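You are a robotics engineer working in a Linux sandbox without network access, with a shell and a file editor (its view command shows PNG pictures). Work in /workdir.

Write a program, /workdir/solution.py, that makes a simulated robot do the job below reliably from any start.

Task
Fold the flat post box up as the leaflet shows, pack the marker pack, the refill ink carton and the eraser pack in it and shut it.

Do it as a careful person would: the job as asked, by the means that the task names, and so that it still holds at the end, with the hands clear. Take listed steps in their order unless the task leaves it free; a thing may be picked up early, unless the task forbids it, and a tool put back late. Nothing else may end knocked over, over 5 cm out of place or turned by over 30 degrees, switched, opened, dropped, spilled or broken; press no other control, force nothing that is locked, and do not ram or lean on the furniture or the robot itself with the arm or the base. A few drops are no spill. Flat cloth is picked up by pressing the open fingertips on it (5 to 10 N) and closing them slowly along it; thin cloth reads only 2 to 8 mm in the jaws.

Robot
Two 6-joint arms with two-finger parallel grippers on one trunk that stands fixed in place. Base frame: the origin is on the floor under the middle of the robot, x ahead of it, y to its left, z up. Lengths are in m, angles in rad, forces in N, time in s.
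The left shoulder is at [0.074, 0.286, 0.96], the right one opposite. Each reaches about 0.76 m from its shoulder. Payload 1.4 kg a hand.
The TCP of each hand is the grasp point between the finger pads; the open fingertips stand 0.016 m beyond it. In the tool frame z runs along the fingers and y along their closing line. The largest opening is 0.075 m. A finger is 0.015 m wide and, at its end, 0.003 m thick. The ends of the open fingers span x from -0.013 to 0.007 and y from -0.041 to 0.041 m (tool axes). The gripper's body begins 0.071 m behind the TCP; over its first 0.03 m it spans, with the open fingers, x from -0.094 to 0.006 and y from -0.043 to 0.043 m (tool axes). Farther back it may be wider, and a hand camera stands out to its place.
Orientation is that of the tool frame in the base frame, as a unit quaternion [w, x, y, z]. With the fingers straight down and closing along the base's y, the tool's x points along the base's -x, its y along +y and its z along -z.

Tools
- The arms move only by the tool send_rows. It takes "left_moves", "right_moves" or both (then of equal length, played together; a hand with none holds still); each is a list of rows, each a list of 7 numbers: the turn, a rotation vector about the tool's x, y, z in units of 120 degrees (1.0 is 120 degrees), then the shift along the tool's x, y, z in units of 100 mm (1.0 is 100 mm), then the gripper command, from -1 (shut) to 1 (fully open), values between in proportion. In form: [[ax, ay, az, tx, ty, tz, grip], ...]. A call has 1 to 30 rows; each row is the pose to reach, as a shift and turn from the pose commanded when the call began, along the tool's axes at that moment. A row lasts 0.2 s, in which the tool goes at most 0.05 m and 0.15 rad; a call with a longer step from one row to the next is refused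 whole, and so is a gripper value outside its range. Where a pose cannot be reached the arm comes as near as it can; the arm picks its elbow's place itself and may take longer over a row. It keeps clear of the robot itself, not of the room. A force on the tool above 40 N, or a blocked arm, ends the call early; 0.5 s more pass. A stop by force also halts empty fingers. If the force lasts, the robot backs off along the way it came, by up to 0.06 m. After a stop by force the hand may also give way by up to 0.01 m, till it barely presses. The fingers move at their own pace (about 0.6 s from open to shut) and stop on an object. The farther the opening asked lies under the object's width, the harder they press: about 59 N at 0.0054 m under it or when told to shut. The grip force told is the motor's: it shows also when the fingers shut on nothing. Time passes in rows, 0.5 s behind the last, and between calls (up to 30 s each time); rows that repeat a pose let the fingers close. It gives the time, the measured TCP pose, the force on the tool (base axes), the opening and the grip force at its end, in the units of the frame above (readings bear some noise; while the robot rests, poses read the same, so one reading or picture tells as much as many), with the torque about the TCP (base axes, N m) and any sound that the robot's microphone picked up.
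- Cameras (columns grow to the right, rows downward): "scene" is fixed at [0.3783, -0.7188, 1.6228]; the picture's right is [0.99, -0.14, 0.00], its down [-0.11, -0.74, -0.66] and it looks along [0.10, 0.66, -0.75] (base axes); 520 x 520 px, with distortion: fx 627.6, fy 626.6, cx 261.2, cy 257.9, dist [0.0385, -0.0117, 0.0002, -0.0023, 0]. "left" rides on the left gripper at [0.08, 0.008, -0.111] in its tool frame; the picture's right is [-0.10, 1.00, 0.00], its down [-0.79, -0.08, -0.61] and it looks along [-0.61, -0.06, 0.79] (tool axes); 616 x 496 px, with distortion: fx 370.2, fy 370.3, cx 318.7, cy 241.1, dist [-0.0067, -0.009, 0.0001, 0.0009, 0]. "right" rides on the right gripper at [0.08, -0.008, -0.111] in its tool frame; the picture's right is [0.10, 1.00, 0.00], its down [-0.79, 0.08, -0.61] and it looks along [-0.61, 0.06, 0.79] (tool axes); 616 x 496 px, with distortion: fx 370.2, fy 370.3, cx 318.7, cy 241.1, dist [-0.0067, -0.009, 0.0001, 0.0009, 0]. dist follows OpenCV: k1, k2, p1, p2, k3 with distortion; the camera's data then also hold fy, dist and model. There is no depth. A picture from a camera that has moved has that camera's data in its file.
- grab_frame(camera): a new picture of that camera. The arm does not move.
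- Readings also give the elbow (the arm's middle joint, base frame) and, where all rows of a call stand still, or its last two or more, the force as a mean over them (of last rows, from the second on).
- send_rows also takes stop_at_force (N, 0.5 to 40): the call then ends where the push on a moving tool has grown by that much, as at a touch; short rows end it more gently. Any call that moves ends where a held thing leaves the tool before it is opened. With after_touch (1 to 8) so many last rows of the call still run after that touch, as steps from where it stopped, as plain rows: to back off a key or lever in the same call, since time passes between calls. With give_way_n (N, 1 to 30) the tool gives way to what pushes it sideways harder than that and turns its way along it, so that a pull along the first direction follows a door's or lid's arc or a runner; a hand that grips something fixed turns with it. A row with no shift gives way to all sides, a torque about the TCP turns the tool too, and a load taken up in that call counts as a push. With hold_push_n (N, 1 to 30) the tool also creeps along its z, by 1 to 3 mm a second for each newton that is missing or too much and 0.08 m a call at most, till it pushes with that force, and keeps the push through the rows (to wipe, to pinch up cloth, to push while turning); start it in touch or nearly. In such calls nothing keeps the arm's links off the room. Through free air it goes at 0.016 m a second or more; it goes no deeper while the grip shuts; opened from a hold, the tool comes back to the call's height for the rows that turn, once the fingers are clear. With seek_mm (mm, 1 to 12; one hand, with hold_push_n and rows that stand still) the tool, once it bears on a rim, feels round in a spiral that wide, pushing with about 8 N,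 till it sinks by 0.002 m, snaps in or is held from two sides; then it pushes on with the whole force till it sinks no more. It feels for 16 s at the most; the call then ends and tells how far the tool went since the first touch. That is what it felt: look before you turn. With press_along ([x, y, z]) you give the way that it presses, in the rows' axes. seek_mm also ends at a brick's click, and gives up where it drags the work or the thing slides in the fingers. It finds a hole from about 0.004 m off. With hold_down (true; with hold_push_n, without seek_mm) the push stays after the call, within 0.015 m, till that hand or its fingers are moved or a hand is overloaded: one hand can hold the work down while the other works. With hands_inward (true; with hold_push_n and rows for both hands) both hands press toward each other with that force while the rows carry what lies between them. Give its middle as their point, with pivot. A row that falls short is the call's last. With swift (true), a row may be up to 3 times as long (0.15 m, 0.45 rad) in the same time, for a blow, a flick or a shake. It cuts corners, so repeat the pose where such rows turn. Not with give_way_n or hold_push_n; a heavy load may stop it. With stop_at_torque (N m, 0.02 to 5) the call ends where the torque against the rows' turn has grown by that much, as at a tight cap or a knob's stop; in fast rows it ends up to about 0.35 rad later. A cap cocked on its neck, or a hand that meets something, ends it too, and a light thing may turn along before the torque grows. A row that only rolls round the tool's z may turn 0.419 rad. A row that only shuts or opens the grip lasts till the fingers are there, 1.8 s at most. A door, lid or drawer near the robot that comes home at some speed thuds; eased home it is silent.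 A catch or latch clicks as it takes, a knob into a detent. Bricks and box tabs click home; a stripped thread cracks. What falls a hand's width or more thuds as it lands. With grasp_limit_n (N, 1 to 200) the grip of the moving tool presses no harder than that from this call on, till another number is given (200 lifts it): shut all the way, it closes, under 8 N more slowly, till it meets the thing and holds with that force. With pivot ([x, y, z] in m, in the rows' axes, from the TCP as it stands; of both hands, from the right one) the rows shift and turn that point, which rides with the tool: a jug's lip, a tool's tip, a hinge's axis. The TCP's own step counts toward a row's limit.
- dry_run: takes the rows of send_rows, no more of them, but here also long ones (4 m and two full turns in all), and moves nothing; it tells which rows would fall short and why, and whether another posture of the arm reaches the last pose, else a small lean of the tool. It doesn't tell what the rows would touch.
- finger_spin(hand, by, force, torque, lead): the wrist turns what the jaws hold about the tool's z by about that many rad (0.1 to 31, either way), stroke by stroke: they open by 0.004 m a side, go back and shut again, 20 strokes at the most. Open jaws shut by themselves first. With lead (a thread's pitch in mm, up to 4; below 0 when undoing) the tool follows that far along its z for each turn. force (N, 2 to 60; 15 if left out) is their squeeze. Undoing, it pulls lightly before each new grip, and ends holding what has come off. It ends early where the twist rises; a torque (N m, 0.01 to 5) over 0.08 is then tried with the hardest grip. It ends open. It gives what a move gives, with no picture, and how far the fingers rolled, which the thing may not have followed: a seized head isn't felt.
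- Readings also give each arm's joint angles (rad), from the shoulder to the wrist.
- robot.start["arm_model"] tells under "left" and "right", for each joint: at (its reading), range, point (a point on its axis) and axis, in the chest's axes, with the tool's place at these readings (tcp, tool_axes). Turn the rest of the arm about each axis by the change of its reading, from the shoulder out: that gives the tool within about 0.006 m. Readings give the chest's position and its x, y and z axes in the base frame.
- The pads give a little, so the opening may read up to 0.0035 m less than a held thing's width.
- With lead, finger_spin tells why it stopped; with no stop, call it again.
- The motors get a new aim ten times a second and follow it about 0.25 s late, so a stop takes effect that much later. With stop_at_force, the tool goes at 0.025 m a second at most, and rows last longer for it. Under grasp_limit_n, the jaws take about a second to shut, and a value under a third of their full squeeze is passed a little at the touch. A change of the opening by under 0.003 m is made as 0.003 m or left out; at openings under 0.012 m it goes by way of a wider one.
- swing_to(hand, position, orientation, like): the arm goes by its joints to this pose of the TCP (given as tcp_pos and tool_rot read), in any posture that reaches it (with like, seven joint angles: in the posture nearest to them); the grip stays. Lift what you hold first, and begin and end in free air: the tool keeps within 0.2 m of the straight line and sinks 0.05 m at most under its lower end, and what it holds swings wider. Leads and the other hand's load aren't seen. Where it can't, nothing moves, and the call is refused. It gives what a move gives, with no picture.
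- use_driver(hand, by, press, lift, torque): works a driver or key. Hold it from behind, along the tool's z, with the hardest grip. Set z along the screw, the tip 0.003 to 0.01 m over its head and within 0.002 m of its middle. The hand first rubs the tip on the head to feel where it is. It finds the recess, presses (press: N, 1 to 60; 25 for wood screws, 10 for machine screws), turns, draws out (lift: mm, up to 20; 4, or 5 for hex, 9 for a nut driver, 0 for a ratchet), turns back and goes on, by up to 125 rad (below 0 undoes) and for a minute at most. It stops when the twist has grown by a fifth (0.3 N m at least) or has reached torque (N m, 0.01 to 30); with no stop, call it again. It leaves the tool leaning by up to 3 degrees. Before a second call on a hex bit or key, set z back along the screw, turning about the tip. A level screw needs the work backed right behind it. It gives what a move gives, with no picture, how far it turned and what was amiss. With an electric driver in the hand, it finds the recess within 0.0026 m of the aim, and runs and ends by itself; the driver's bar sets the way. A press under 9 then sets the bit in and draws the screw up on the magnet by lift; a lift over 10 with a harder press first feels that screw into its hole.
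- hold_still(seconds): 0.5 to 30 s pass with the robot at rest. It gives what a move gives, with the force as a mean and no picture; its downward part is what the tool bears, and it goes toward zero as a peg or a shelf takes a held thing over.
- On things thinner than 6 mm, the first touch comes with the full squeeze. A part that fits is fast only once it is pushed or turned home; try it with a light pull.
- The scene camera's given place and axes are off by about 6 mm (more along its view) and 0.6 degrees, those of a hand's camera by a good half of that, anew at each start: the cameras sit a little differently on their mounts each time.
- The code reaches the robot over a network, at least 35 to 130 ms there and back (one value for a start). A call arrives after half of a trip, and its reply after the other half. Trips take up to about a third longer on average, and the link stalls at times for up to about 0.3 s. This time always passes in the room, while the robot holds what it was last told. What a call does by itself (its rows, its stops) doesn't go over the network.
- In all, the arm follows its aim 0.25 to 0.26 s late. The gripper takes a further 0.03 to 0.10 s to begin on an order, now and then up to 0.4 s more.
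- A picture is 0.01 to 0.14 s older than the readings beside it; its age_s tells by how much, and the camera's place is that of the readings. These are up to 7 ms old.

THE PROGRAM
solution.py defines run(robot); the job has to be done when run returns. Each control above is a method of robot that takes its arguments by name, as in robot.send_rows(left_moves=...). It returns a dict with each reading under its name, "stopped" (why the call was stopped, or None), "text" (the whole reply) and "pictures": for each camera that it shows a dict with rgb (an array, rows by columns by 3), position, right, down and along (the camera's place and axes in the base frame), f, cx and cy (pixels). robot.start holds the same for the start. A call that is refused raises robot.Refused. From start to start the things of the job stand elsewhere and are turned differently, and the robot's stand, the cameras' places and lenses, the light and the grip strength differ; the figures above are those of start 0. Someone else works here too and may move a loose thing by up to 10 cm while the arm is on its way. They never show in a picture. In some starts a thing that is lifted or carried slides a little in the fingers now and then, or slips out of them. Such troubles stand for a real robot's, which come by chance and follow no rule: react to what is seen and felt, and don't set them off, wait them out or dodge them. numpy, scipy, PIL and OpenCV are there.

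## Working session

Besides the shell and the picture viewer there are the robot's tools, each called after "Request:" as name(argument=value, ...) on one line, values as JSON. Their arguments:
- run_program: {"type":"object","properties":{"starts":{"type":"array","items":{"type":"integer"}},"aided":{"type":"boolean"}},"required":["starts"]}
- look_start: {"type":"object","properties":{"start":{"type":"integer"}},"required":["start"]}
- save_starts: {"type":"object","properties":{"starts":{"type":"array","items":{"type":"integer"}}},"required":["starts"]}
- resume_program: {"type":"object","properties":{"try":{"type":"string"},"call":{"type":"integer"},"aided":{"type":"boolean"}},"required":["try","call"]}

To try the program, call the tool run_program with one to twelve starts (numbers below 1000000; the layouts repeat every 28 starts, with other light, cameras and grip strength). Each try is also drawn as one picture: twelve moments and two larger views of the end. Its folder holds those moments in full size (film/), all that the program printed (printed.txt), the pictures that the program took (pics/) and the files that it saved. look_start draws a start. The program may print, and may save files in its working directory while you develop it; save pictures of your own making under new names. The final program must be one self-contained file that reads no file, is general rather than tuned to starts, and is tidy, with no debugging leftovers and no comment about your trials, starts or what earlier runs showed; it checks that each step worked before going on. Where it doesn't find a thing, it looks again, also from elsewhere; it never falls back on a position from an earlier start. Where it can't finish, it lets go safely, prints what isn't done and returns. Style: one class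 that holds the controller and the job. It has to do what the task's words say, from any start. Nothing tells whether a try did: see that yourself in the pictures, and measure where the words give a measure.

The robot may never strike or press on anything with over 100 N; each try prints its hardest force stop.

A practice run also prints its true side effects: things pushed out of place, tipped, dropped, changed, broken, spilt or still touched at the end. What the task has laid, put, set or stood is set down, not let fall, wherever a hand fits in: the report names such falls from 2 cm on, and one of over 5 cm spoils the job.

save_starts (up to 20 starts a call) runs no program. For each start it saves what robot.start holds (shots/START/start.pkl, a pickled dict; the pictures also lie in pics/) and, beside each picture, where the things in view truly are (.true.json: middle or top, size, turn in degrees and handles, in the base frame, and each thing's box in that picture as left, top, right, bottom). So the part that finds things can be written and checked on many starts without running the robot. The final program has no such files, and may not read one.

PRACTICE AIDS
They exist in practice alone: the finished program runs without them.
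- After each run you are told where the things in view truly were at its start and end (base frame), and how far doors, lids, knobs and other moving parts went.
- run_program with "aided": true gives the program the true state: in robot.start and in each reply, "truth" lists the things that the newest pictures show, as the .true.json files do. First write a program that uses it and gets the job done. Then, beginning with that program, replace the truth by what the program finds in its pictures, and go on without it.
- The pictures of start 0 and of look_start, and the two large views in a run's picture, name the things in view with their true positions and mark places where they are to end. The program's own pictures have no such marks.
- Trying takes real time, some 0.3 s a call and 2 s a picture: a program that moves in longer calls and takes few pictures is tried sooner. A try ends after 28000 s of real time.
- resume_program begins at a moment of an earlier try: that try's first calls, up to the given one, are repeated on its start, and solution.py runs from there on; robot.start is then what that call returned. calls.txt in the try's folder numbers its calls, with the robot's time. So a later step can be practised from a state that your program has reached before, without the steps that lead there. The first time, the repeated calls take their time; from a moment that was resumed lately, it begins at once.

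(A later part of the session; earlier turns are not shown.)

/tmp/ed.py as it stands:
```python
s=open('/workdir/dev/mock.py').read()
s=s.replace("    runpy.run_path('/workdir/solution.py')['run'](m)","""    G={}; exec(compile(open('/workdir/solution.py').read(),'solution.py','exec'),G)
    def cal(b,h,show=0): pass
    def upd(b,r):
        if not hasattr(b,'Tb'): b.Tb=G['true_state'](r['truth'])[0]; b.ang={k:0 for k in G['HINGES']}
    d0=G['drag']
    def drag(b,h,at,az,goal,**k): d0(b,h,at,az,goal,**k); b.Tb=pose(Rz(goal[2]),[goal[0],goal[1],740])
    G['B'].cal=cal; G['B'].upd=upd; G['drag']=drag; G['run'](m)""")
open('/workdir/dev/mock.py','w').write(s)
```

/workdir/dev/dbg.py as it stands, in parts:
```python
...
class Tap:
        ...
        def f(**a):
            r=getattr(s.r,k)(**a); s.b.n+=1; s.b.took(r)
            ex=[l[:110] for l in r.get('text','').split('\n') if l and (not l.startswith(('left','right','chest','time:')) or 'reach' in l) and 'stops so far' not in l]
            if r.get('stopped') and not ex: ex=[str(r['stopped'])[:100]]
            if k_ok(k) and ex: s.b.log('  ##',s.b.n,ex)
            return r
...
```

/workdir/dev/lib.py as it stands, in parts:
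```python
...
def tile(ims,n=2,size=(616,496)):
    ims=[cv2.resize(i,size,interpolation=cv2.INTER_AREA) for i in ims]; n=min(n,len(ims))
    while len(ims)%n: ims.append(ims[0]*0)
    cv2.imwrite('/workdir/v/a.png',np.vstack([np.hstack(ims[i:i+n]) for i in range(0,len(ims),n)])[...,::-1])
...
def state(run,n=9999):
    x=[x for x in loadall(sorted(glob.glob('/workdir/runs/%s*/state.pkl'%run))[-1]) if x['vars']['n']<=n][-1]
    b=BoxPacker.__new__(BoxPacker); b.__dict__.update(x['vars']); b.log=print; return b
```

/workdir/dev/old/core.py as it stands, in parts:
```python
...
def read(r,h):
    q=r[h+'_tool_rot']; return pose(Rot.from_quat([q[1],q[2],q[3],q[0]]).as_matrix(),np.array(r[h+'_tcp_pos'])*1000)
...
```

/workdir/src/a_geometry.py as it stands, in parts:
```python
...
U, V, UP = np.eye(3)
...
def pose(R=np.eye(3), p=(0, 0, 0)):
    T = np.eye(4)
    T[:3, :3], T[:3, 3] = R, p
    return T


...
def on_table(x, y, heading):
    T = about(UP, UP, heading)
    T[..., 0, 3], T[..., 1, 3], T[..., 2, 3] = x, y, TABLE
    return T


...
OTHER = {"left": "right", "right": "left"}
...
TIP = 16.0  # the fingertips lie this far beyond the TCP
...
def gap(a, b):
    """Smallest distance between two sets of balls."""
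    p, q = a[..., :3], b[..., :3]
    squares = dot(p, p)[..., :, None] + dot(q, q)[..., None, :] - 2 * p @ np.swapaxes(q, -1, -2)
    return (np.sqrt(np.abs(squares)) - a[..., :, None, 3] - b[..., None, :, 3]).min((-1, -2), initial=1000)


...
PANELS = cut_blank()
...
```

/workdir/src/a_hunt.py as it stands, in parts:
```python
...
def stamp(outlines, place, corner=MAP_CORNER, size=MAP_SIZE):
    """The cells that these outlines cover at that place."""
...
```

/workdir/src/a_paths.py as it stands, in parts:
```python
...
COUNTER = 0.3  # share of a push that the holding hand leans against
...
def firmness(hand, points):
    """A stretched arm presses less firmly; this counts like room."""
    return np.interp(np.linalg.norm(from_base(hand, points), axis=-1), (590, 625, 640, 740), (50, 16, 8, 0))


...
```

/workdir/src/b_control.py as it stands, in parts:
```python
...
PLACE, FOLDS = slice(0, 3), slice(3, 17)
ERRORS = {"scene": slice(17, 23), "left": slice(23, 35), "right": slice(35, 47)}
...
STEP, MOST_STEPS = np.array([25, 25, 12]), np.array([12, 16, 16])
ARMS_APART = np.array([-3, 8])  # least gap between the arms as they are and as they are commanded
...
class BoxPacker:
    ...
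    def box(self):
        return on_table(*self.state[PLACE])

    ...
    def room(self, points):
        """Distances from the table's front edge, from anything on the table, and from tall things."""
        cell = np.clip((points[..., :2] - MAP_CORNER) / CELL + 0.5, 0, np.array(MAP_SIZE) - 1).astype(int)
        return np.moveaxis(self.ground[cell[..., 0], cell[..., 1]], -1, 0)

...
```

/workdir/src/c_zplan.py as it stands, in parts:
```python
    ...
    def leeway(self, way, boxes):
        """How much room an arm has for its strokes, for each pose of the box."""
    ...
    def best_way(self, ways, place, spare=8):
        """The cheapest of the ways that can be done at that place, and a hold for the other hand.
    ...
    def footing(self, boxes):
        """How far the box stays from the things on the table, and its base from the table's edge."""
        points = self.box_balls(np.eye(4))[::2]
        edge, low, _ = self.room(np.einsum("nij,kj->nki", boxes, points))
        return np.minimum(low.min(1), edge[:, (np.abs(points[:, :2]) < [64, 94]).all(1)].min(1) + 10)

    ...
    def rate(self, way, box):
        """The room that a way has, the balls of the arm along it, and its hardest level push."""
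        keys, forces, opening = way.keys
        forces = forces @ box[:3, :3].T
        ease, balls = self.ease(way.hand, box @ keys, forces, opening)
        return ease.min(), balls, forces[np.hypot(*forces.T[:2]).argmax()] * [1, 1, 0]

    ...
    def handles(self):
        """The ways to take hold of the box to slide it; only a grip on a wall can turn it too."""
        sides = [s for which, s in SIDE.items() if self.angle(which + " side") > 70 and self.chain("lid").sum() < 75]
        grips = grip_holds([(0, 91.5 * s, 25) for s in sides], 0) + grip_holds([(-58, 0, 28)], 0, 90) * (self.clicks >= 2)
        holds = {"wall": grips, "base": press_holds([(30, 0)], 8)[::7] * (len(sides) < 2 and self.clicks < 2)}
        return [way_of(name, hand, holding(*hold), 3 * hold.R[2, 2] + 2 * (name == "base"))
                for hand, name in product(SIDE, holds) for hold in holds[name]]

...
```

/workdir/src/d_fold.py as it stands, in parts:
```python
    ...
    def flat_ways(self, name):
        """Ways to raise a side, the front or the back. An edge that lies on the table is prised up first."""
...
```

```bash
cd /workdir; mkdir -p /tmp/mock; cat dev/mk.sh dev/x.py dev/mock.py dev/mockall.sh dev/lg.py dev/ed.py dev/show.py; ls runs/098_start12 runs/098_start13 runs/098_start24 runs/098_start15; du -sh runs; df -h /workdir | tail -1
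```

```text
cd /workdir; cat src/*.py dev/dbg.py dev/$1 dev/tail.py > solution.py
def run(robot):
    b=begin(robot)
    if b.n: Dev.survey=lambda s:0
    b.run()
"""mock.py start | mock.py run call : kinematic stand-in; catches crashes, long rows and reach problems offline"""
import sys,os,json,pickle,glob
exec(compile(open('/workdir/solution.py').read(),'solution.py','exec'))
B=[]; _begin=begin
def begin(r): B.append(_begin(r)); return B[0]
class Mock:
    class Refused(Exception): pass
    def __init__(s,n):
        s.start=pickle.load(open(f'/workdir/shots/{n%28}/start.pkl','rb')); s.start['truth']=list({t['name']:t for c in ERRORS for t in json.load(open(f'/workdir/shots/{n%28}/pics/000_{c}.true.json'))['things']}.values())
        s.T={h:forward(h,np.delete(s.start[h+'_joint angles'],2))[0] for h in SIDE}; s.g={h:.075 for h in SIDE}; s.n=0; s.rows=0
    def state(s):
        r={k:v for k,v in s.start.items() if k not in('arm_model','truth','pictures')}; s.n+=1; r['stopped']=None; r['text']=''; r['heard']='click'*2*any(abs(g-.013)<1e-4 for g in s.g.values())
        for h in SIDE: r[h+'_grip_force']=4.5; r[h+'_gripper_width']=s.g[h]; r[h+'_joint angles']=list(np.insert(B[0].joints[h] if B and B[0].effort[h][1:].any() else solve(h,s.T[h])[0],2,0))
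        return r
    def send_rows(s,**k):
        s.lim=k.get('grasp_limit_n',getattr(s,'lim',200))
        for h in SIDE:
            T0=s.T[h]; bad=None
            for row in k.get(h+'_moves',[]):
                T=T0@pose(rot(row[:3],120),np.array(row[3:6])*100); D=inv(s.T[h])@T
                if np.linalg.norm(D[:3,3])>50 or np.linalg.norm(turn_of(D))>8.59: raise s.Refused('long row')
                if solve(h,T)[1]<0.01: bad=solve(h,T)[0].round(2).tolist()
                s.T[h]=T; s.g[h]=max((row[6]+1)*.0375,.008)
            if bad: print('call',s.n+1,h,'at limit',bad)
        s.rows+=max(len(k.get(h+'_moves',[])) for h in SIDE)
        g=gap(*[arm_balls(h,s.T[h],s.g[h]*1000)[1] for h in SIDE])
        if g<15: print('call',s.n+1,'arms gap',round(g))
        return s.state()
    def hold_still(s,seconds): return s.state()
def mock_survey(b):
    p=dict(b.reading['pictures']['scene'],camera='scene'); P=[dict(p,shown=b.unhidden(p,b.camera_pose(p)))]; H=[dict(b.reading['pictures'][h],camera=h,joints=b.read_joints(h),opening=75) for h in SIDE]
    b.expect_place(1,b.tp); b.map_table(*b.top_view(P+[dict(p,shown=b.unhidden(p,b.camera_pose(p))) for p in H]),b.top_view(P)[1])
    m=[t for t in b.truth if t['name'] in('marker pack','eraser pack')]; c=np.array([t['centre'][:2] for t in m])*1000; d=c[1]-c[0]
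    if np.hypot(*b.tray[:2]-c.mean(0))>40:
        b.tray=np.r_[c.mean(0),np.degrees(np.arctan2(d[1],d[0]))]; t=distance_from(stamp([rectangle(*TRAY)],b.tray)>0); tall=distance_from((b.ground[...,2]==0)&(t>60)); b.ground[...,1:]=np.dstack([np.minimum(t,tall),tall]); b.log('mock tray')
def mock_spot(b,k,p):
    if b.angle('lid')>80: return False
    t=[t for t in b.truth if t['name']==k][0]; b.goods[k]=np.r_[np.array(t['centre'][:2])*1000,t['yaw']]; return True
Dev.survey=mock_survey; Dev.spot=mock_spot; Dev.holds=Dev.inside=lambda *a:True
def mock_look(b,camera,*g,**k):
    if g: b.expect_folds(0,**g[0])
    b.doubt[:17]=0; b.doubt[:,:17]=0
    for h in HINGES:
        if b.angle(h)==25: b.expect(h,35,0)
    return True
Dev.look=mock_look; Dev.grab=lambda *a:None; Dev.tell=lambda *a,**k:None; Dev.mark=lambda s:pickle.dumps({k:v for k,v in s.vars().items() if k!='ground'}); Dev.calibrate=lambda *a:None
if __name__=='__main__':
    d='/tmp/mock/'+sys.argv[1]; os.makedirs(d,exist_ok=True); os.chdir(d)
    if len(sys.argv)>2:
        f=glob.glob('/workdir/runs/%s*/state.pkl'%sys.argv[1])[0]; m=Mock(int(f.split('start')[1].split('/')[0])); S=[x for x in loadall(f) if x['vars']['n']<=int(sys.argv[2])][-1]
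        m.T={h:forward(h,S['q'][h])[0] for h in SIDE}; m.start=dict(m.state(),time=S['time'],truth=m.start['truth']); m.n=S['vars']['n']
    else: m=Mock(int(sys.argv[1]))
    run(m); pickle.dump(B[0].vars(),open('end.pkl','wb')); builtins.print(open('log.txt').read()[-1500:],'mock ok',m.n,'calls',m.rows/5,'s')
cd /workdir; export OMP_NUM_THREADS=1 OPENBLAS_NUM_THREADS=1
echo ${@:-$(seq 0 27)} | tr ' ' '\n' | xargs -P2 -I{} sh -c 'python dev/mock.py {} > /tmp/mock/{}.out 2>&1'
for n in ${@:-$(seq 0 27)}; do echo -n "$n: c$(grep -c carry /tmp/mock/$n/log.txt) $(grep -E 'Stopped|CRASH|Error' /tmp/mock/$n.out | cut -c1-250 | sed 's/Not done.*//') $(grep -c 'at limit' /tmp/mock/$n.out | sed 's/^0$//')| "; done
"""lg.py RUN [from [to]] : condensed log"""
import sys,glob,re
for f in sorted(glob.glob('/workdir/runs/%s/log.txt'%sys.argv[1].replace(':','_start'))):
    a,z=[*map(int,sys.argv[2:]),9999][:2] if sys.argv[2:] else (0,9999); n=0; out='\n### '+f.split('/')[-2]; said=set()
    for l in open(f):
        l=re.sub(r'\[ ','[',re.sub(r' +',' ',l.strip())); l=re.sub(r'\. ?\]',']',l); l=l.replace('. ',' ').replace('-0 ','0 ')
        m=re.match(r'(?:## )?(\d+) ',l); n=int(m[1]) if m else n
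        if not a<=n<=z: continue
        if ' look ' in l:
            head,_,rest=l.partition(']'); bad=[]
            for x in rest.split():
                k=re.match(r'(\w+)=(-?\d+)\??(?:\((-?\d+)\))?',x)
                if k[3] and abs(int(k[2])-int(k[3]))>5 and (k[1],int(k[3])//4) not in said: bad.append(x); said.add((k[1],int(k[3])//4))
            e=max(abs(float(v)) for v in head.split('[')[1].split())
            if bad or 'FAIL' in l or e>14: out+=' <'+head.replace(' look','')+'] '+' '.join(bad)+'>'
        elif l.startswith('way'): out+='\n'+(re.sub(r' (l|r)(eft|ight) \[.*',r' \1',l[4:]) if a==0 else re.sub(r' (l|r)(eft|ight) \[',r' \1[',l[4:]).replace('0.','.'))
        elif a==0 and (l.startswith('carry') or ' reach ' in l and '#' not in l or ' spot ' in l and ' in ' not in l or re.match(r'\d+ (slid|touch|catch|fence|hop|land) ',l)): out+=' c'*(l[0]=='c')
        elif '==' in l: out+=' @%d'%n
        elif l.startswith('##'): out+=' #'+re.sub(r'hand out of reach, approached as far as the arm can: row \d+ \(row \d+: the |stopped in row \d+ |; the comm.*|; sh.*|\[\'|\'\]','',l[2:])
        elif ' F [' in l:
            l=re.sub(r' F \[[^\]]*\]','',l); l=re.sub(r'(\d)\.\d',r'\1',l); l=re.sub(r' \[\d{3} [^\]]*\]','',l)
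            if re.match(r'\d+ (grip|enter|swing|release|pull|stand|raise|turn) ',l): l=re.sub(r' [lr] \[.*?\]','',l) if 'grip' in l else re.sub(r' [lr] \[.*N','',l)
            if a==0 and re.match(r'\d+ (push|rock|bend|press) ',l): l=re.sub(r' [lr] \[.*?\] w\d+/',' ',l)
            out+=' |'+l.split(' ',1)[1]
        else: out+=('\n' if l[0] in 'cSCT' else ' ')+l
    print(out)
def sub(f,*pairs):
    f='/workdir/'+f; s=open(f).read()
    for a,b in zip(pairs[::2],pairs[1::2]):
        assert a in s,(f,a); s=s.replace(a,b)
    open(f,'w').write(s)
def put(f,text):
    """replaces (or appends) the functions/methods defined in text"""
    import re
    f='/workdir/'+f; s=open(f).read(); text=text.strip('\n')+'\n'; ind=re.match(' *',text).group()
    for part in re.split(r'(?m)^(?=%sdef )'%ind,text)[1:]:
        name=re.match(r' *def (\w+)',part).group(1); part=part.rstrip('\n')+'\n'; gap='\n' if ind else '\n\n'
        m=re.search(r'(?m)^%sdef %s\(.*\n(?:\n*%s .*\n)*'%(ind,name,ind),s)
        s=s[:m.start()]+part+s[m.end():] if m else s.rstrip('\n')+'\n'+gap+part+gap
    open(f,'w').write(s)
def drop(f,*names):
    import re
    f='/workdir/'+f; s=open(f).read()
    for name in names:
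        m=re.search(r'(?m)^( *)def %s\(.*\n(?:\n*\1 .*\n)*\n*'%name,s); s=s[:m.start()]+s[m.end():]
    open(f,'w').write(s)
"""show.py run n [n ...] : tiles recorded pictures (n+ : with overlay before the fit) into v/a.png"""
exec(open('/workdir/dev/lib.py').read())
def recs(run):
    run=sorted(glob.glob('/workdir/runs/%s*'%(run if run!='-' else '')))[-1]; return {r['n']:r for r in loadall(run+'/rec.pkl')}
def revive(r):
    b=BoxPacker.__new__(BoxPacker); b.__dict__.update(copy.deepcopy(r['vars'])); b.reading=r['reading']; p=dict(r['pic'],rgb=cv2.imdecode(r['pic']['rgb'],1)); p['shown']=b.unhidden(p,b.camera_pose(p)); return b,p
if __name__=='__main__' and sys.argv[0].endswith('show.py'):
    P=recs(sys.argv[1]); ims=[]
    if len(sys.argv)<3: print(*['%d%s'%(n,r['pic']['camera'][0]) for n,r in P.items()])
    for a in sys.argv[2:]:
        b,p=revive(P[int(a.rstrip('+f'))])
        if a[-1]=='f': b.fit(p)
        ims.append(overlay(b,p) if a[-1] in '+f' else p['rgb'])
    if ims: tile(ims,2 if len(ims)<5 else 3,(616,496) if len(ims)<3 else (462,372))
runs/098_start12:
calls.txt
film.png
log.txt
printed.txt
solution.py

runs/098_start13:
calls.txt
film.png
log.txt
printed.txt
solution.py

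runs/098_start15:
calls.txt
film.png
log.txt
printed.txt
solution.py

runs/098_start24:
calls.txt
film.png
log.txt
printed.txt
solution.py
1.4G	runs
/dev/vda        252G  3.0G   79G   4% /
```

View /workdir/runs/098_start14/film.png

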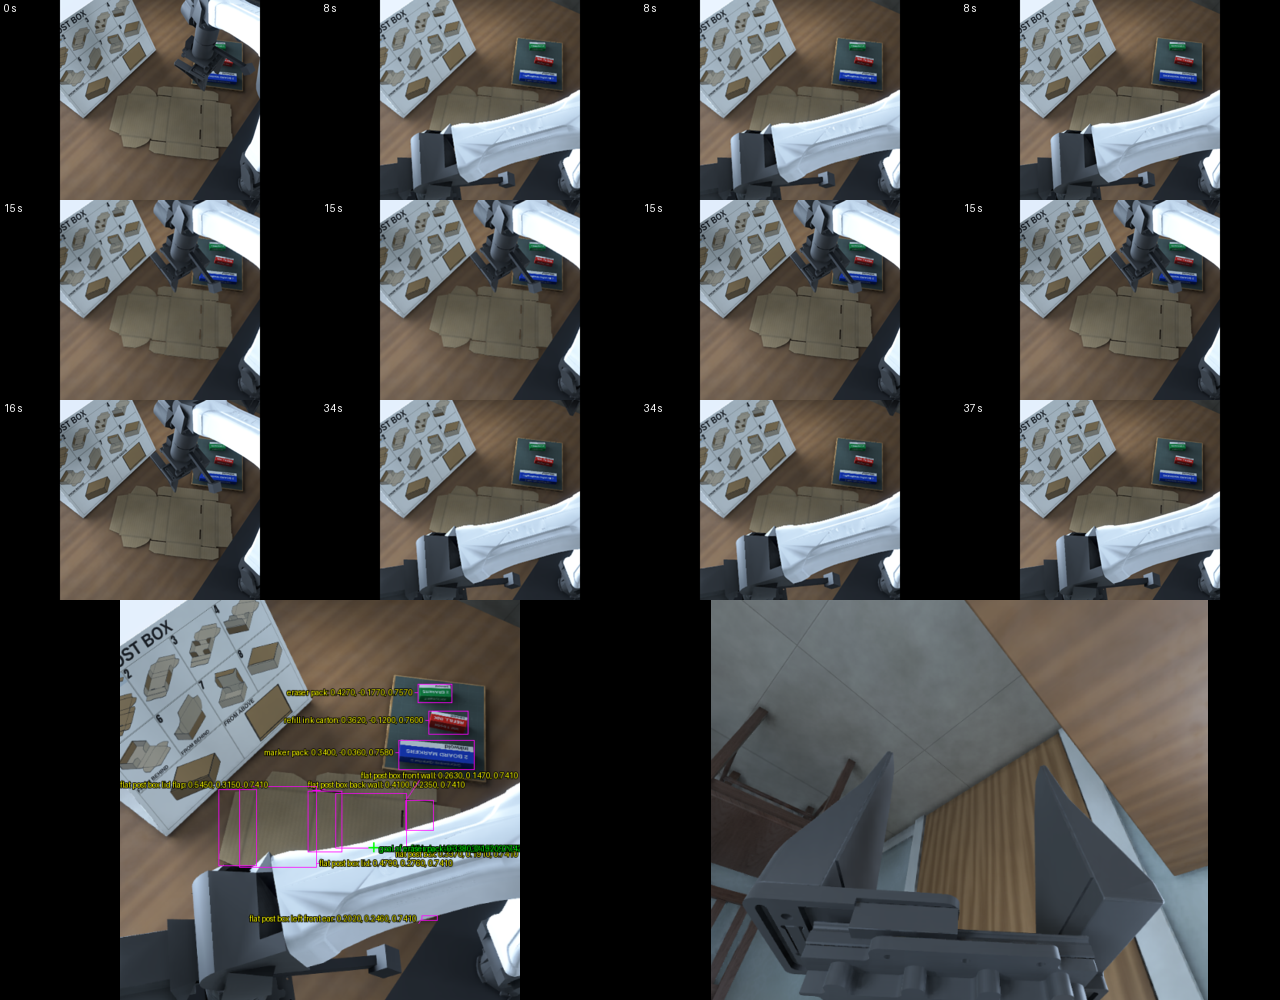

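```bash
cd /workdir; cat dev/dbg.py dev/lib.py dev/tail.py; cat runs/098_start14/printed.txt | head -20; export OMP_NUM_THREADS=1 OPENBLAS_NUM_THREADS=1; time python dev/mock.py 14 | tail -30
```

```text
import pickle, copy, glob, time
np.set_printoptions(precision=1, suppress=True, linewidth=200)
TN={'inner wall':'inner','wall top':'top','front wall':'front','back wall':'back','left lid wing':'left wing','right lid wing':'right wing','lid flap':'flap'}
SH=lambda n:''.join(w[0] for w in n.split()) if ' ' in n else n
def true_state(truth):
    T={TN.get(t['name'][14:],t['name'][14:]):t for t in truth if t['name'].startswith('flat post box')}; ang={k:t['now'] for k,t in T.items() if k in HINGES}
    if '' not in T: return None,ang
    b=T['']; PP=panel_poses([ang.get(h,0) for h in HINGES]); A=[[0,0,1.4]]; Q=[np.array(b['centre'])*1000]
    for k in ang:
        if 'ear' not in k and 'wing' not in k and all(h in ang for h in HINGES if carries(h,k)): A.append(apply(PP[NAMES.index(k)],PANELS[k][1])); Q.append(np.array(T[k]['pivot'])*1000)
    A,Q=np.array(A),np.array(Q); a,q=A-A.mean(0),Q-Q.mean(0); y=np.radians(b['yaw']+90)
    yaw=np.degrees(np.arctan2((a[:,0]*q[:,1]-a[:,1]*q[:,0]).sum()+3000*np.sin(y),(a[:,:2]*q[:,:2]).sum()+3000*np.cos(y))); p=Q.mean(0)-rot(UP,yaw)@A.mean(0); ang['tilt']=b['tilt']
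    return np.array([p[0],p[1],yaw]),ang
class Tap:
    """counts calls, keeps the truth"""
    def __init__(s,robot,b): s.r=robot; s.b=b; s.start=robot.start; s.Refused=getattr(robot,'Refused',KeyError)
    def __getattr__(s,k):
        def f(**a):
            r=getattr(s.r,k)(**a); s.b.n+=1; s.b.took(r)
            ex=[l[:110] for l in r.get('text','').split('\n') if l and (not l.startswith(('left','right','chest','time:')) or 'reach' in l) and 'stops so far' not in l]
            if r.get('stopped') and not ex: ex=[str(r['stopped'])[:100]]
            if k_ok(k) and ex: s.b.log('  ##',s.b.n,ex)
            return r
        k_ok=lambda k:k!='grab_frame'
        return f
class Dev(BoxPacker):
    wordy=False; picture=None; load=(); guesses=(); clicks=0; told={}; cheat=False; quiet=False
    def __init__(s,robot):
        s.n=0; s.tp=None; s.ta={}; s.truth=None; s.f=open('log.txt','w'); s.rec=open('rec.pkl','wb'); s.sf=open('state.pkl','wb'); st=robot.start
        if st['time']>0.5:
            s.robot=Tap(robot,s); s.reading=st
            for f in sorted(glob.glob('/workdir/runs/*/state.pkl'))[::-1]:
                S=[x for x in loadall(f) if 'q' in x and abs(x['time']-st['time'])<8 and max(np.abs(s.read_joints(h)-x['q'][h]).max() for h in SIDE)<.006]
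                if S: x=min(S[::-1],key=lambda x:round(abs(x['time']-st['time']),1)); s.__dict__.update(x['vars']); s.n=len([l for l in open(f[:-9]+'calls.txt') if float(l.split()[1])<=st['time']+.01]) if 'pictures' in st else s.n; s.log('resumed',f[14:-10],s.n); s.upgrade(); break
            else: raise Exception('NO STATE')
        else: BoxPacker.__init__(s,Tap(robot,s))
        s.took(st)
    def upgrade(s):
        if 'extra' not in s.__dict__: s.extra={h:np.zeros(6) for h in SIDE}
        if s.hold is None: s.helper=None
        elif isinstance(s.hold[0],str): s.helper,s.hold=s.hold[0],Hold((*s.hold[1],CARD),s.hold[2],20,0)
    def vars(s): return {k:v for k,v in s.__dict__.items() if k not in('robot','reading','f','rec','sf','truth','picture')}
    def mark(s): pickle.dump(dict(time=s.reading['time'],q={h:s.read_joints(h) for h in SIDE},vars=s.vars()),s.sf); s.sf.flush()
    def log(s,*a): print(*a,file=s.f,flush=True)
    def took(s,r):
        if r.get('truth'):
            s.truth=r['truth']; p,a=true_state(r['truth']); s.ta.update(a); s.fresh=a
            if p is not None: s.tp=p
    def play(s,tracks):
        r=BoxPacker.play(s,tracks); s.mark(); return r
    def grab(s,camera):
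        p=BoxPacker.grab(s,camera); q=dict(p); del q['shown']; q['rgb']=cv2.imencode('.png',p['rgb'])[1]
        pickle.dump(dict(n=s.n,pic=q,truth=s.truth,vars=s.vars(),reading={k:v for k,v in s.reading.items() if k not in('pictures','arm_model','truth')}),s.rec); s.rec.flush(); return p
    def spot(s,k,p):
        ok=BoxPacker.spot(s,k,p); t=[t for t in s.truth or [] if t['name']==k]; o=[]
        if t:
            P=np.r_[np.array(t[0]['centre'][:2])*1000,t[0]['yaw']]; q=apply(inv(on_table(*s.tp)),np.array(t[0]['centre'])*1000)
            if ok: e=s.goods[k]-P; e[2]=wrap(2*e[2])/2; o=[e.round()]
            if np.abs(q).max()<120: o+=['in',q.round(),round(wrap(2*(P[2]-s.tp[2]-90))/2),t[0].get('tilt')]
        s.log(s.n,'spot',k[:6],p['camera'][0],*([] if ok else ['FAILED']),*o); return ok
    def refind(s,*g): s.log(s.n,'REFIND'); BoxPacker.refind(s,*g)
    def look(s,camera,*g,**k):
        sd0=np.sqrt(np.diag(s.doubt))[FOLDS]+[9*bool(g and h in g[0]) for h in HINGES]; s.match=0; ok=BoxPacker.look(s,camera,*g,**k); p=s.picture; sd=np.sqrt(np.diag(s.doubt))[FOLDS]; fr=getattr(s,'fresh',{})
        e=s.state[PLACE]-s.tp if s.truth and s.tp is not None else s.state[PLACE].copy(); e[2]=wrap(e[2])
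        txt=' '.join('%s=%.0f%s%s'%(SH(h),s.angle(h),'?' if d>4 else '','(%.0f)'%fr[h] if h in fr else '') for h,d0,d in zip(HINGES,sd0,sd) if d0>4 or abs(s.angle(h)-fr.get(h,s.angle(h)))>5)
        if not s.quiet or not ok or txt or np.abs(e).max()>5 or s.match<.6: s.log(s.n,'look',p['camera'][0],'%.2f'%s.match,'' if ok else 'FAILED',e.round(),txt)
        if s.cheat:
            for h in HINGES:
                if h in fr and abs(s.angle(h)-fr[h])>4: s.expect(h,fr[h],1)
            if np.abs(e).max()>4: s.expect_place(1,s.tp)
        s.mark(); return ok
    def tell(s,tag='',*hands,cam='scene'):
        if not isinstance(tag,str) and not s.wordy: return
        if tag in('swing','enter','pull','stand','raise','turn','release') or tag=='grip' and s.opening(hands[0])>.8: return
        if cam: s.grab(cam)
        if not s.truth: s.tp=s.state[PLACE].copy()
        o=[]
        for h in hands: o+=[h[0],apply(inv(on_table(*s.tp))@s.box@s.tool(h),[0,0,TIP]),'F',(np.array(s.reading[h+'_force'])@s.box[:3,:3]).round().astype(int),'w%.0f/%.0fN'%(s.opening(h),s.reading[h+'_grip_force'])]
        s.log(s.n,tag,*o,s.tp.round(),' '.join('%s=%.0f'%(SH(k),v) for k,v in s.ta.items() if abs(v-s.told.get(k,0))>1.5)); s.told=dict(s.ta)
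def loadall(f):
    out=[]; f=open(f,'rb')
    while 1:
        try: out.append(pickle.load(f))
        except Exception: return out
def begin(robot):
    b=Dev(robot); b.quiet=True
    global print
    print=lambda *a,**k: builtins.print(*a,**k) if k else b.log(*a)
    return b
def stage(b,names,ways,do):
    names=list(names)
    while names:
        W=[ways(n) for n in names]; name,hand,st=b.prepare(sum(W,[]),W); b.log(b.n,'==',name); do(name,hand,st); names.remove(name)
def steps(b,h,tag,path,cam='scene',each=False):
    for p in ([[w] for w in path] if each else [path]): b.move({h:p}); b.tell(tag,h,cam=cam)
import builtins, traceback
Hold.__module__='builtins'; builtins.Hold=Hold
"""offline helpers: loads src/*.py and dbg.py"""
import glob,pickle,sys,os,json,time
for _f in sorted(glob.glob('/workdir/src/*.py')): pass
exec(''.join(open(f).read() for f in sorted(glob.glob('/workdir/src/*.py'))))
exec(open('/workdir/dev/dbg.py').read())
class Still:
    def __init__(s,n): s.start=pickle.load(open(f'/workdir/shots/{n%28}/start.pkl','rb'))
def overlay(b,p,scale=1):
    im=p['rgb'].copy(); C=b.camera_pose(p); m=b.unhidden(p,C); im[m==0]//=2; im=cv2.resize(im,None,fx=scale,fy=scale,interpolation=cv2.INTER_CUBIC)
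    for x in project(p,C,visible_cuts(b.box@panel_poses(b.state[FOLDS]),C[:3,3])[0]):
        x=((x+.5)*scale-1).round().astype(int)
        if 0<=x[0]<im.shape[1]-1 and 0<=x[1]<im.shape[0]-1: im[x[1]:x[1]+2,x[0]:x[0]+2]=(255,0,255)
    return im
def tile(ims,n=2,size=(616,496)):
    ims=[cv2.resize(i,size,interpolation=cv2.INTER_AREA) for i in ims]; n=min(n,len(ims))
    while len(ims)%n: ims.append(ims[0]*0)
    cv2.imwrite('/workdir/v/a.png',np.vstack([np.hstack(ims[i:i+n]) for i in range(0,len(ims),n)])[...,::-1])
if os.path.exists('/workdir/v/a.png'): os.remove('/workdir/v/a.png')
def state(run,n=9999):
    x=[x for x in loadall(sorted(glob.glob('/workdir/runs/%s*/state.pkl'%run))[-1]) if x['vars']['n']<=n][-1]
    b=BoxPacker.__new__(BoxPacker); b.__dict__.update(x['vars']); b.log=print; return b

_run=run
def run(robot):
    try: _run(robot)
    except Exception as e:
        with open('log.txt','a') as f: print('CRASH',repr(e)[:300],[(t.name,t.lineno) for t in traceback.extract_tb(e.__traceback__)][-5:],file=f)
174 == inner
carry to [337. 241.  79.] left 16 0 
way back left [-0.2  0.  -1. ] [ 16.6 -20. ] [ 0.5  0.  -0.9]
205 == back
way back left [-0.5 -0.6 -0.6]
213 == back
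carry to [337. 191.  43.] left 16 2 
way left wing left [-0.  -0.7 -0.7] [-58 -55] [-0. -0. -1.]
232 == left wing
carry to [512. 141. 151.] left 16 9 
way right wing left [-0.5  0.6 -0.7] [-58  55] [-0.  -0.6 -0.8]
254 == right wing
261 REFIND
way marker pack left [ 0.   0.1 -1. ]
271 == marker pack
280 REFIND
way refill ink carton left [ 0.  -0.4 -0.9]
288 == refill ink carton
297 REFIND
carry to [287. 466. 175.] left 16 0 [337. 166. 139.]
carry to [287. 166. 175.] left 16 0 
way eraser pack right [ 0.  -0.6 -0.8]
316 == eraser pack
325 REFIND
carry to [387. 166. 103.] left 16 0 
way lid left [-0.6 -0.  -0.8] [-55.5 -40. ] [ 0.6 -0.3 -0.7]
339 == shut
361 REFIND
The box is folded, packed and shut.
 mock ok 366 calls 855.4 s
real	0m42.907s
user	0m40.362s
sys	0m2.415s
```

```bash
cd /workdir; cat > /tmp/t1.py <<'E'
exec(open('/workdir/dev/lib.py').read())
b=state('098_start14')
print(b.state[:3], b.tray, b.footing(b.box[None]))
g=b.ground
im=np.dstack([np.clip(g[...,0]*2+60,0,255),np.clip(g[...,1]*3,0,255),np.clip(g[...,2]*3,0,255)]).astype('u1')
bl=stamp([p[3] for p in PANELS.values()],b.state[PLACE]); im[bl>0]=im[bl>0]//2+np.array([120,60,0],'u1')
tile([im[::-1,::-1]],1,(1110,720))
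steps = np.indices(2 * MOST_STEPS + 1).reshape(3, -1).T - MOST_STEPS
places = b.state[PLACE] + steps * STEP
boxes=on_table(*places.T); f=b.footing(boxes); print((f>15).sum())
for h in b.handles(): print(h.name,h.hand,b.leeway(h,b.box[None]))
for n in ('left side','right side'):
    W=b.flat_ways(n); print(n,max(b.leeway(w,boxes[f>15]).max() for w in W), b.best_way(W,b.state[PLACE])[0] is not None)
E
OMP_NUM_THREADS=1 python /tmp/t1.py
```

```text
[345.2 186.5  30.7] [ 392. -124.  115.] [25.3]
3881
base left [50.]
base left [50.]
base left [50.]
base left [-86.2]
base left [-264.]
base left [-224.1]
base left [-48.3]
base left [50.]
base left [50.]
base left [50.]
base left [50.]
base left [50.]
base right [-185.4]
base right [-193.5]
base right [-183.3]
base right [-157.4]
base right [-121.6]
base right [-85.1]
base right [-173.9]
base right [-326.5]
base right [-157.6]
base right [-89.1]
base right [-126.]
base right [-161.1]
left side 50.0 False
right side 50.0 False
```

View /workdir/v/a.png

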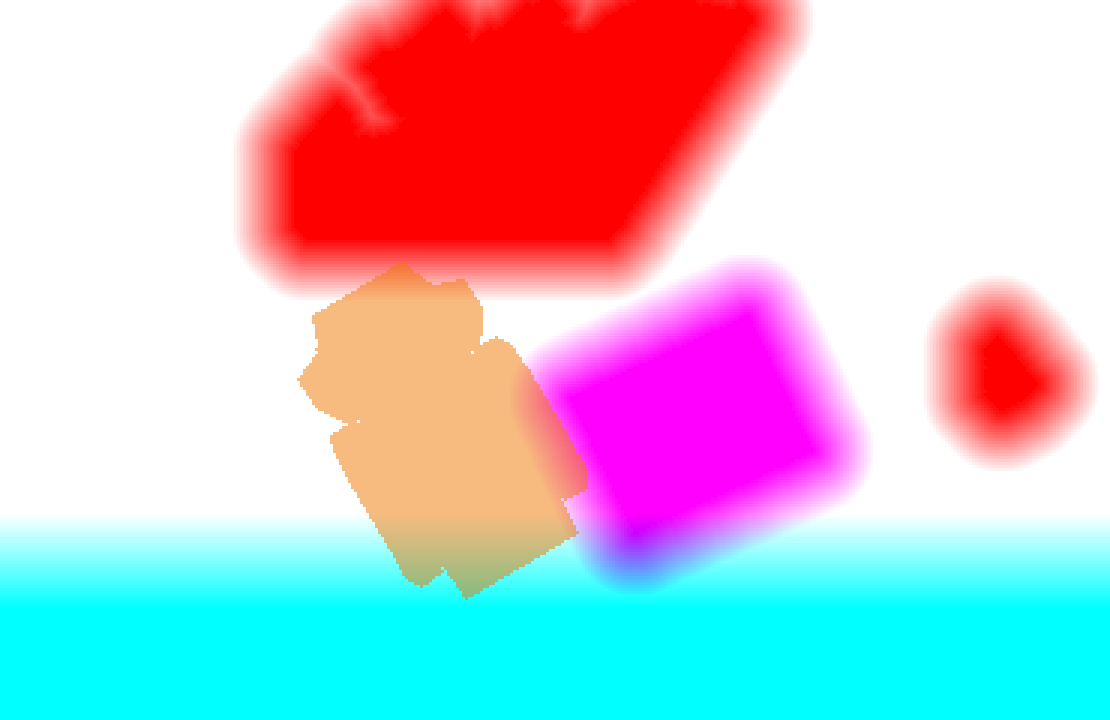

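```bash
cd /workdir; head -12 /tmp/mock/14/log.txt; cat > /tmp/t1.py <<'E'
exec(open('/workdir/dev/lib.py').read())
b=state('098_start14')
steps = np.indices(2 * MOST_STEPS + 1).reshape(3, -1).T - MOST_STEPS
places = b.state[PLACE] + steps * STEP
boxes=on_table(*places.T); f=b.footing(boxes)
for turn in (0,-1,1,-2,2):
  ok=(f>15)&(steps[:,2]==turn)
  for n in ('left side','right side'):
    W=b.flat_ways(n); L=np.array([b.leeway(w,boxes[ok]) for w in W]).max(0)
    o=np.argsort(-L)[:6]
    print(turn,n,ok.sum(),[(steps[ok][i][:2].tolist(),round(L[i]),round(f[ok][i]),[s for s in (16,8,3) if b.best_way(W,places[ok][i],s)[0]][:1]) for i in o])
E
OMP_NUM_THREADS=1 python /tmp/t1.py
```

```text
carry to [362. 241.  31.] left 3 2 
way left side left [-0.  -0.2 -1. ] [ 10.  -58.5] [ 0.5  0.4 -0.8]
12 == left side
way left side left [ 0.1 -0.1 -1. ]
26 == left side
carry to [337. 266. 103.] left 16 0 
way right side left [ 0.   0.2 -1. ] [-20.   33.5] [ 0.2 -0.4 -0.9]
52 == right side
way right side left [-0.1  0.1 -1. ]
66 == right side
way right back ear left [-0. -0. -1.] [-85  60] [ 0.6 -0.1 -0.8]
82 == right back ear
0 left side 110 [([1, 6], 4, 28, []), ([1, 7], 3, 36, []), ([2, 8], 2, 16, []), ([1, 8], 1, 39, []), ([2, 9], 0, 20, []), ([-2, 11], 0, 34, [])]
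0 right side 110 [([-2, 1], 41, 34, []), ([-1, 2], 39, 58, []), ([0, 2], 37, 36, []), ([-1, 1], 35, 57, []), ([0, 3], 33, 36, []), ([0, 1], 29, 36, [])]
-1 left side 117 [([0, 8], 3, 31, []), ([-3, 11], 2, 18, []), ([1, 9], 2, 31, []), ([-2, 11], 2, 46, []), ([-3, 10], 1, 18, []), ([-1, 11], 1, 70, [])]
-1 right side 117 [([-1, 1], 27, 52, []), ([0, 2], 24, 24, []), ([0, 1], 21, 24, []), ([-2, 1], 17, 46, []), ([-2, 0], 17, 46, []), ([-1, 2], 15, 52, [])]
1 left side 120 [([2, 4], 6, 16, []), ([2, 5], 4, 20, []), ([3, 8], 2, 18, []), ([2, 6], 2, 20, []), ([2, 7], 2, 22, []), ([2, 8], 1, 37, [])]
1 right side 120 [([-2, 1], 50, 30, []), ([-1, 2], 49, 54, []), ([-1, 3], 47, 54, []), ([-2, 2], 45, 30, []), ([-1, 1], 45, 45, []), ([0, 3], 44, 56, [])]
-2 left side 107 [([0, 5], 9, 28, [8]), ([0, 0], 7, 20, [3]), ([0, 6], 7, 28, []), ([0, 4], 6, 28, [3]), ([0, 1], 5, 28, [3]), ([0, 3], 5, 28, [3])]
-2 right side 107 [([-1, 1], 19, 48, []), ([0, 1], 15, 28, [3]), ([-1, 2], 13, 52, []), ([0, 2], 10, 28, []), ([-1, 0], 8, 24, []), ([-1, 3], 7, 52, [])]
2 left side 127 [([2, 2], 8, 32, [3]), ([2, 3], 6, 32, []), ([3, 6], 5, 26, []), ([2, 4], 5, 32, []), ([3, 7], 3, 40, []), ([2, 5], 3, 32, [])]
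2 right side 127 [([-2, 3], 50, 26, []), ([-2, 2], 50, 26, []), ([-1, 3], 50, 50, []), ([-2, 1], 48, 26, []), ([-1, 2], 48, 50, [3]), ([-2, 4], 47, 26, [])]
```

```bash
cd /workdir; cat > /tmp/t1.py <<'E'
exec(open('/workdir/dev/lib.py').read())
b=state('098_start14')
print(b.state[ERRORS['left']], b.state[ERRORS['right']])
def detail(ways,place):
    box=on_table(*place); out=[]
    for way in ways:
        ease,balls,push=b.rate(way,box); push=COUNTER*push; balls=balls.reshape(2,-1,4)
        if ease<-10: continue
        holds=way.holds
        poses = box @ np.array([[pose(hold.R, hold.point + z * UP - TIP * hold.R[:, 2]) for z in (0, 70)] for hold in holds])
        e, helper = b.ease(OTHER[way.hand], poses, np.array([(-UP * hold.force - push, 0 * UP) for hold in holds]), 0)
        L=np.array([np.full(len(holds),ease),e.min(1), b.room(poses[:, 0, :3, 3])[0] - 10, firmness(OTHER[way.hand], poses[:, 0, :3, 3]),*(gap(helper[:, :, 0], balls[:, None]).T - ARMS_APART).T])
        i=L.min(0).argmax(); out.append((L.min(0)[i].round(),way.hand,L[:,i].round().tolist(),holds[i].point[:2]))
    return max(out,key=lambda x:x[0]) if out else (-99,)
for n in ('left side','right side'):
    W=b.flat_ways(n); R=[]
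    for sx in range(-3,3):
        for sy in range(0,7):
            p=b.state[PLACE]+np.array([sx,sy,0])*STEP; f=b.footing(on_table(*p)[None])[0]
            if f>5: R.append((detail(W,p),sx,sy,round(f)))
    for r in sorted(R,key=lambda r:-r[0][0])[:6]: print(n,r)
E
OMP_NUM_THREADS=1 python /tmp/t1.py
```

```text
[ 0.  -0.1 -0.4 -0.3 -1.  -0.   4.  -0.8 -0.2 -0.  -0.2  1.8] [-0.4  0.5 -0.   1.7 -1.1 -0.3  7.3 -2.5 -0.3 -0.3 -0.1  1.8]
left side ((np.float64(10.0), 'left', [10.0, 31.0, 206.0, 50.0, 60.0, 60.0], (np.float64(10.0), np.float64(-33.5))), 1, 0, 12)
left side ((np.float64(10.0), 'left', [10.0, 21.0, 206.0, 50.0, 60.0, 59.0], (np.float64(10.0), np.float64(-33.5))), 1, 1, 12)
left side ((np.float64(10.0), 'left', [10.0, 19.0, 206.0, 38.0, 22.0, 35.0], (np.float64(10.0), np.float64(-33.5))), 1, 2, 12)
left side ((np.float64(10.0), 'left', [10.0, 12.0, 206.0, 16.0, 26.0, 42.0], (np.float64(10.0), np.float64(-33.5))), 1, 3, 12)
left side ((np.float64(6.0), 'left', [8.0, 6.0, 218.0, 11.0, 47.0, 63.0], (np.float64(10.0), np.float64(-58.5))), 1, 4, 12)
left side ((np.float64(-12.0), 'left', [7.0, -12.0, 218.0, 7.0, 47.0, 63.0], (np.float64(10.0), np.float64(-58.5))), 1, 5, 12)
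right side ((np.float64(1.0), 'left', [10.0, 1.0, 130.0, 47.0, 10.0, 12.0], (np.float64(10.0), np.float64(58.5))), 0, 0, 25)
right side ((np.float64(1.0), 'left', [17.0, 6.0, 154.0, 36.0, 1.0, 15.0], (np.float64(10.0), np.float64(58.5))), 1, 0, 12)
right side ((np.float64(1.0), 'left', [20.0, 1.0, 130.0, 38.0, 13.0, 12.0], (np.float64(-20.0), np.float64(58.5))), 1, 1, 12)
right side ((np.float64(-0.0), 'right', [-0.0, 5.0, 106.0, 50.0, 24.0, 0.0], (np.float64(-10.0), np.float64(33.5))), -1, 0, 34)
right side ((np.float64(-2.0), 'right', [-2.0, 6.0, 106.0, 50.0, 34.0, 5.0], (np.float64(20.0), np.float64(33.5))), -2, 0, 34)
right side ((np.float64(-4.0), 'right', [-4.0, 7.0, 106.0, 50.0, 34.0, 3.0], (np.float64(50.0), np.float64(33.5))), -3, 0, 10)
```

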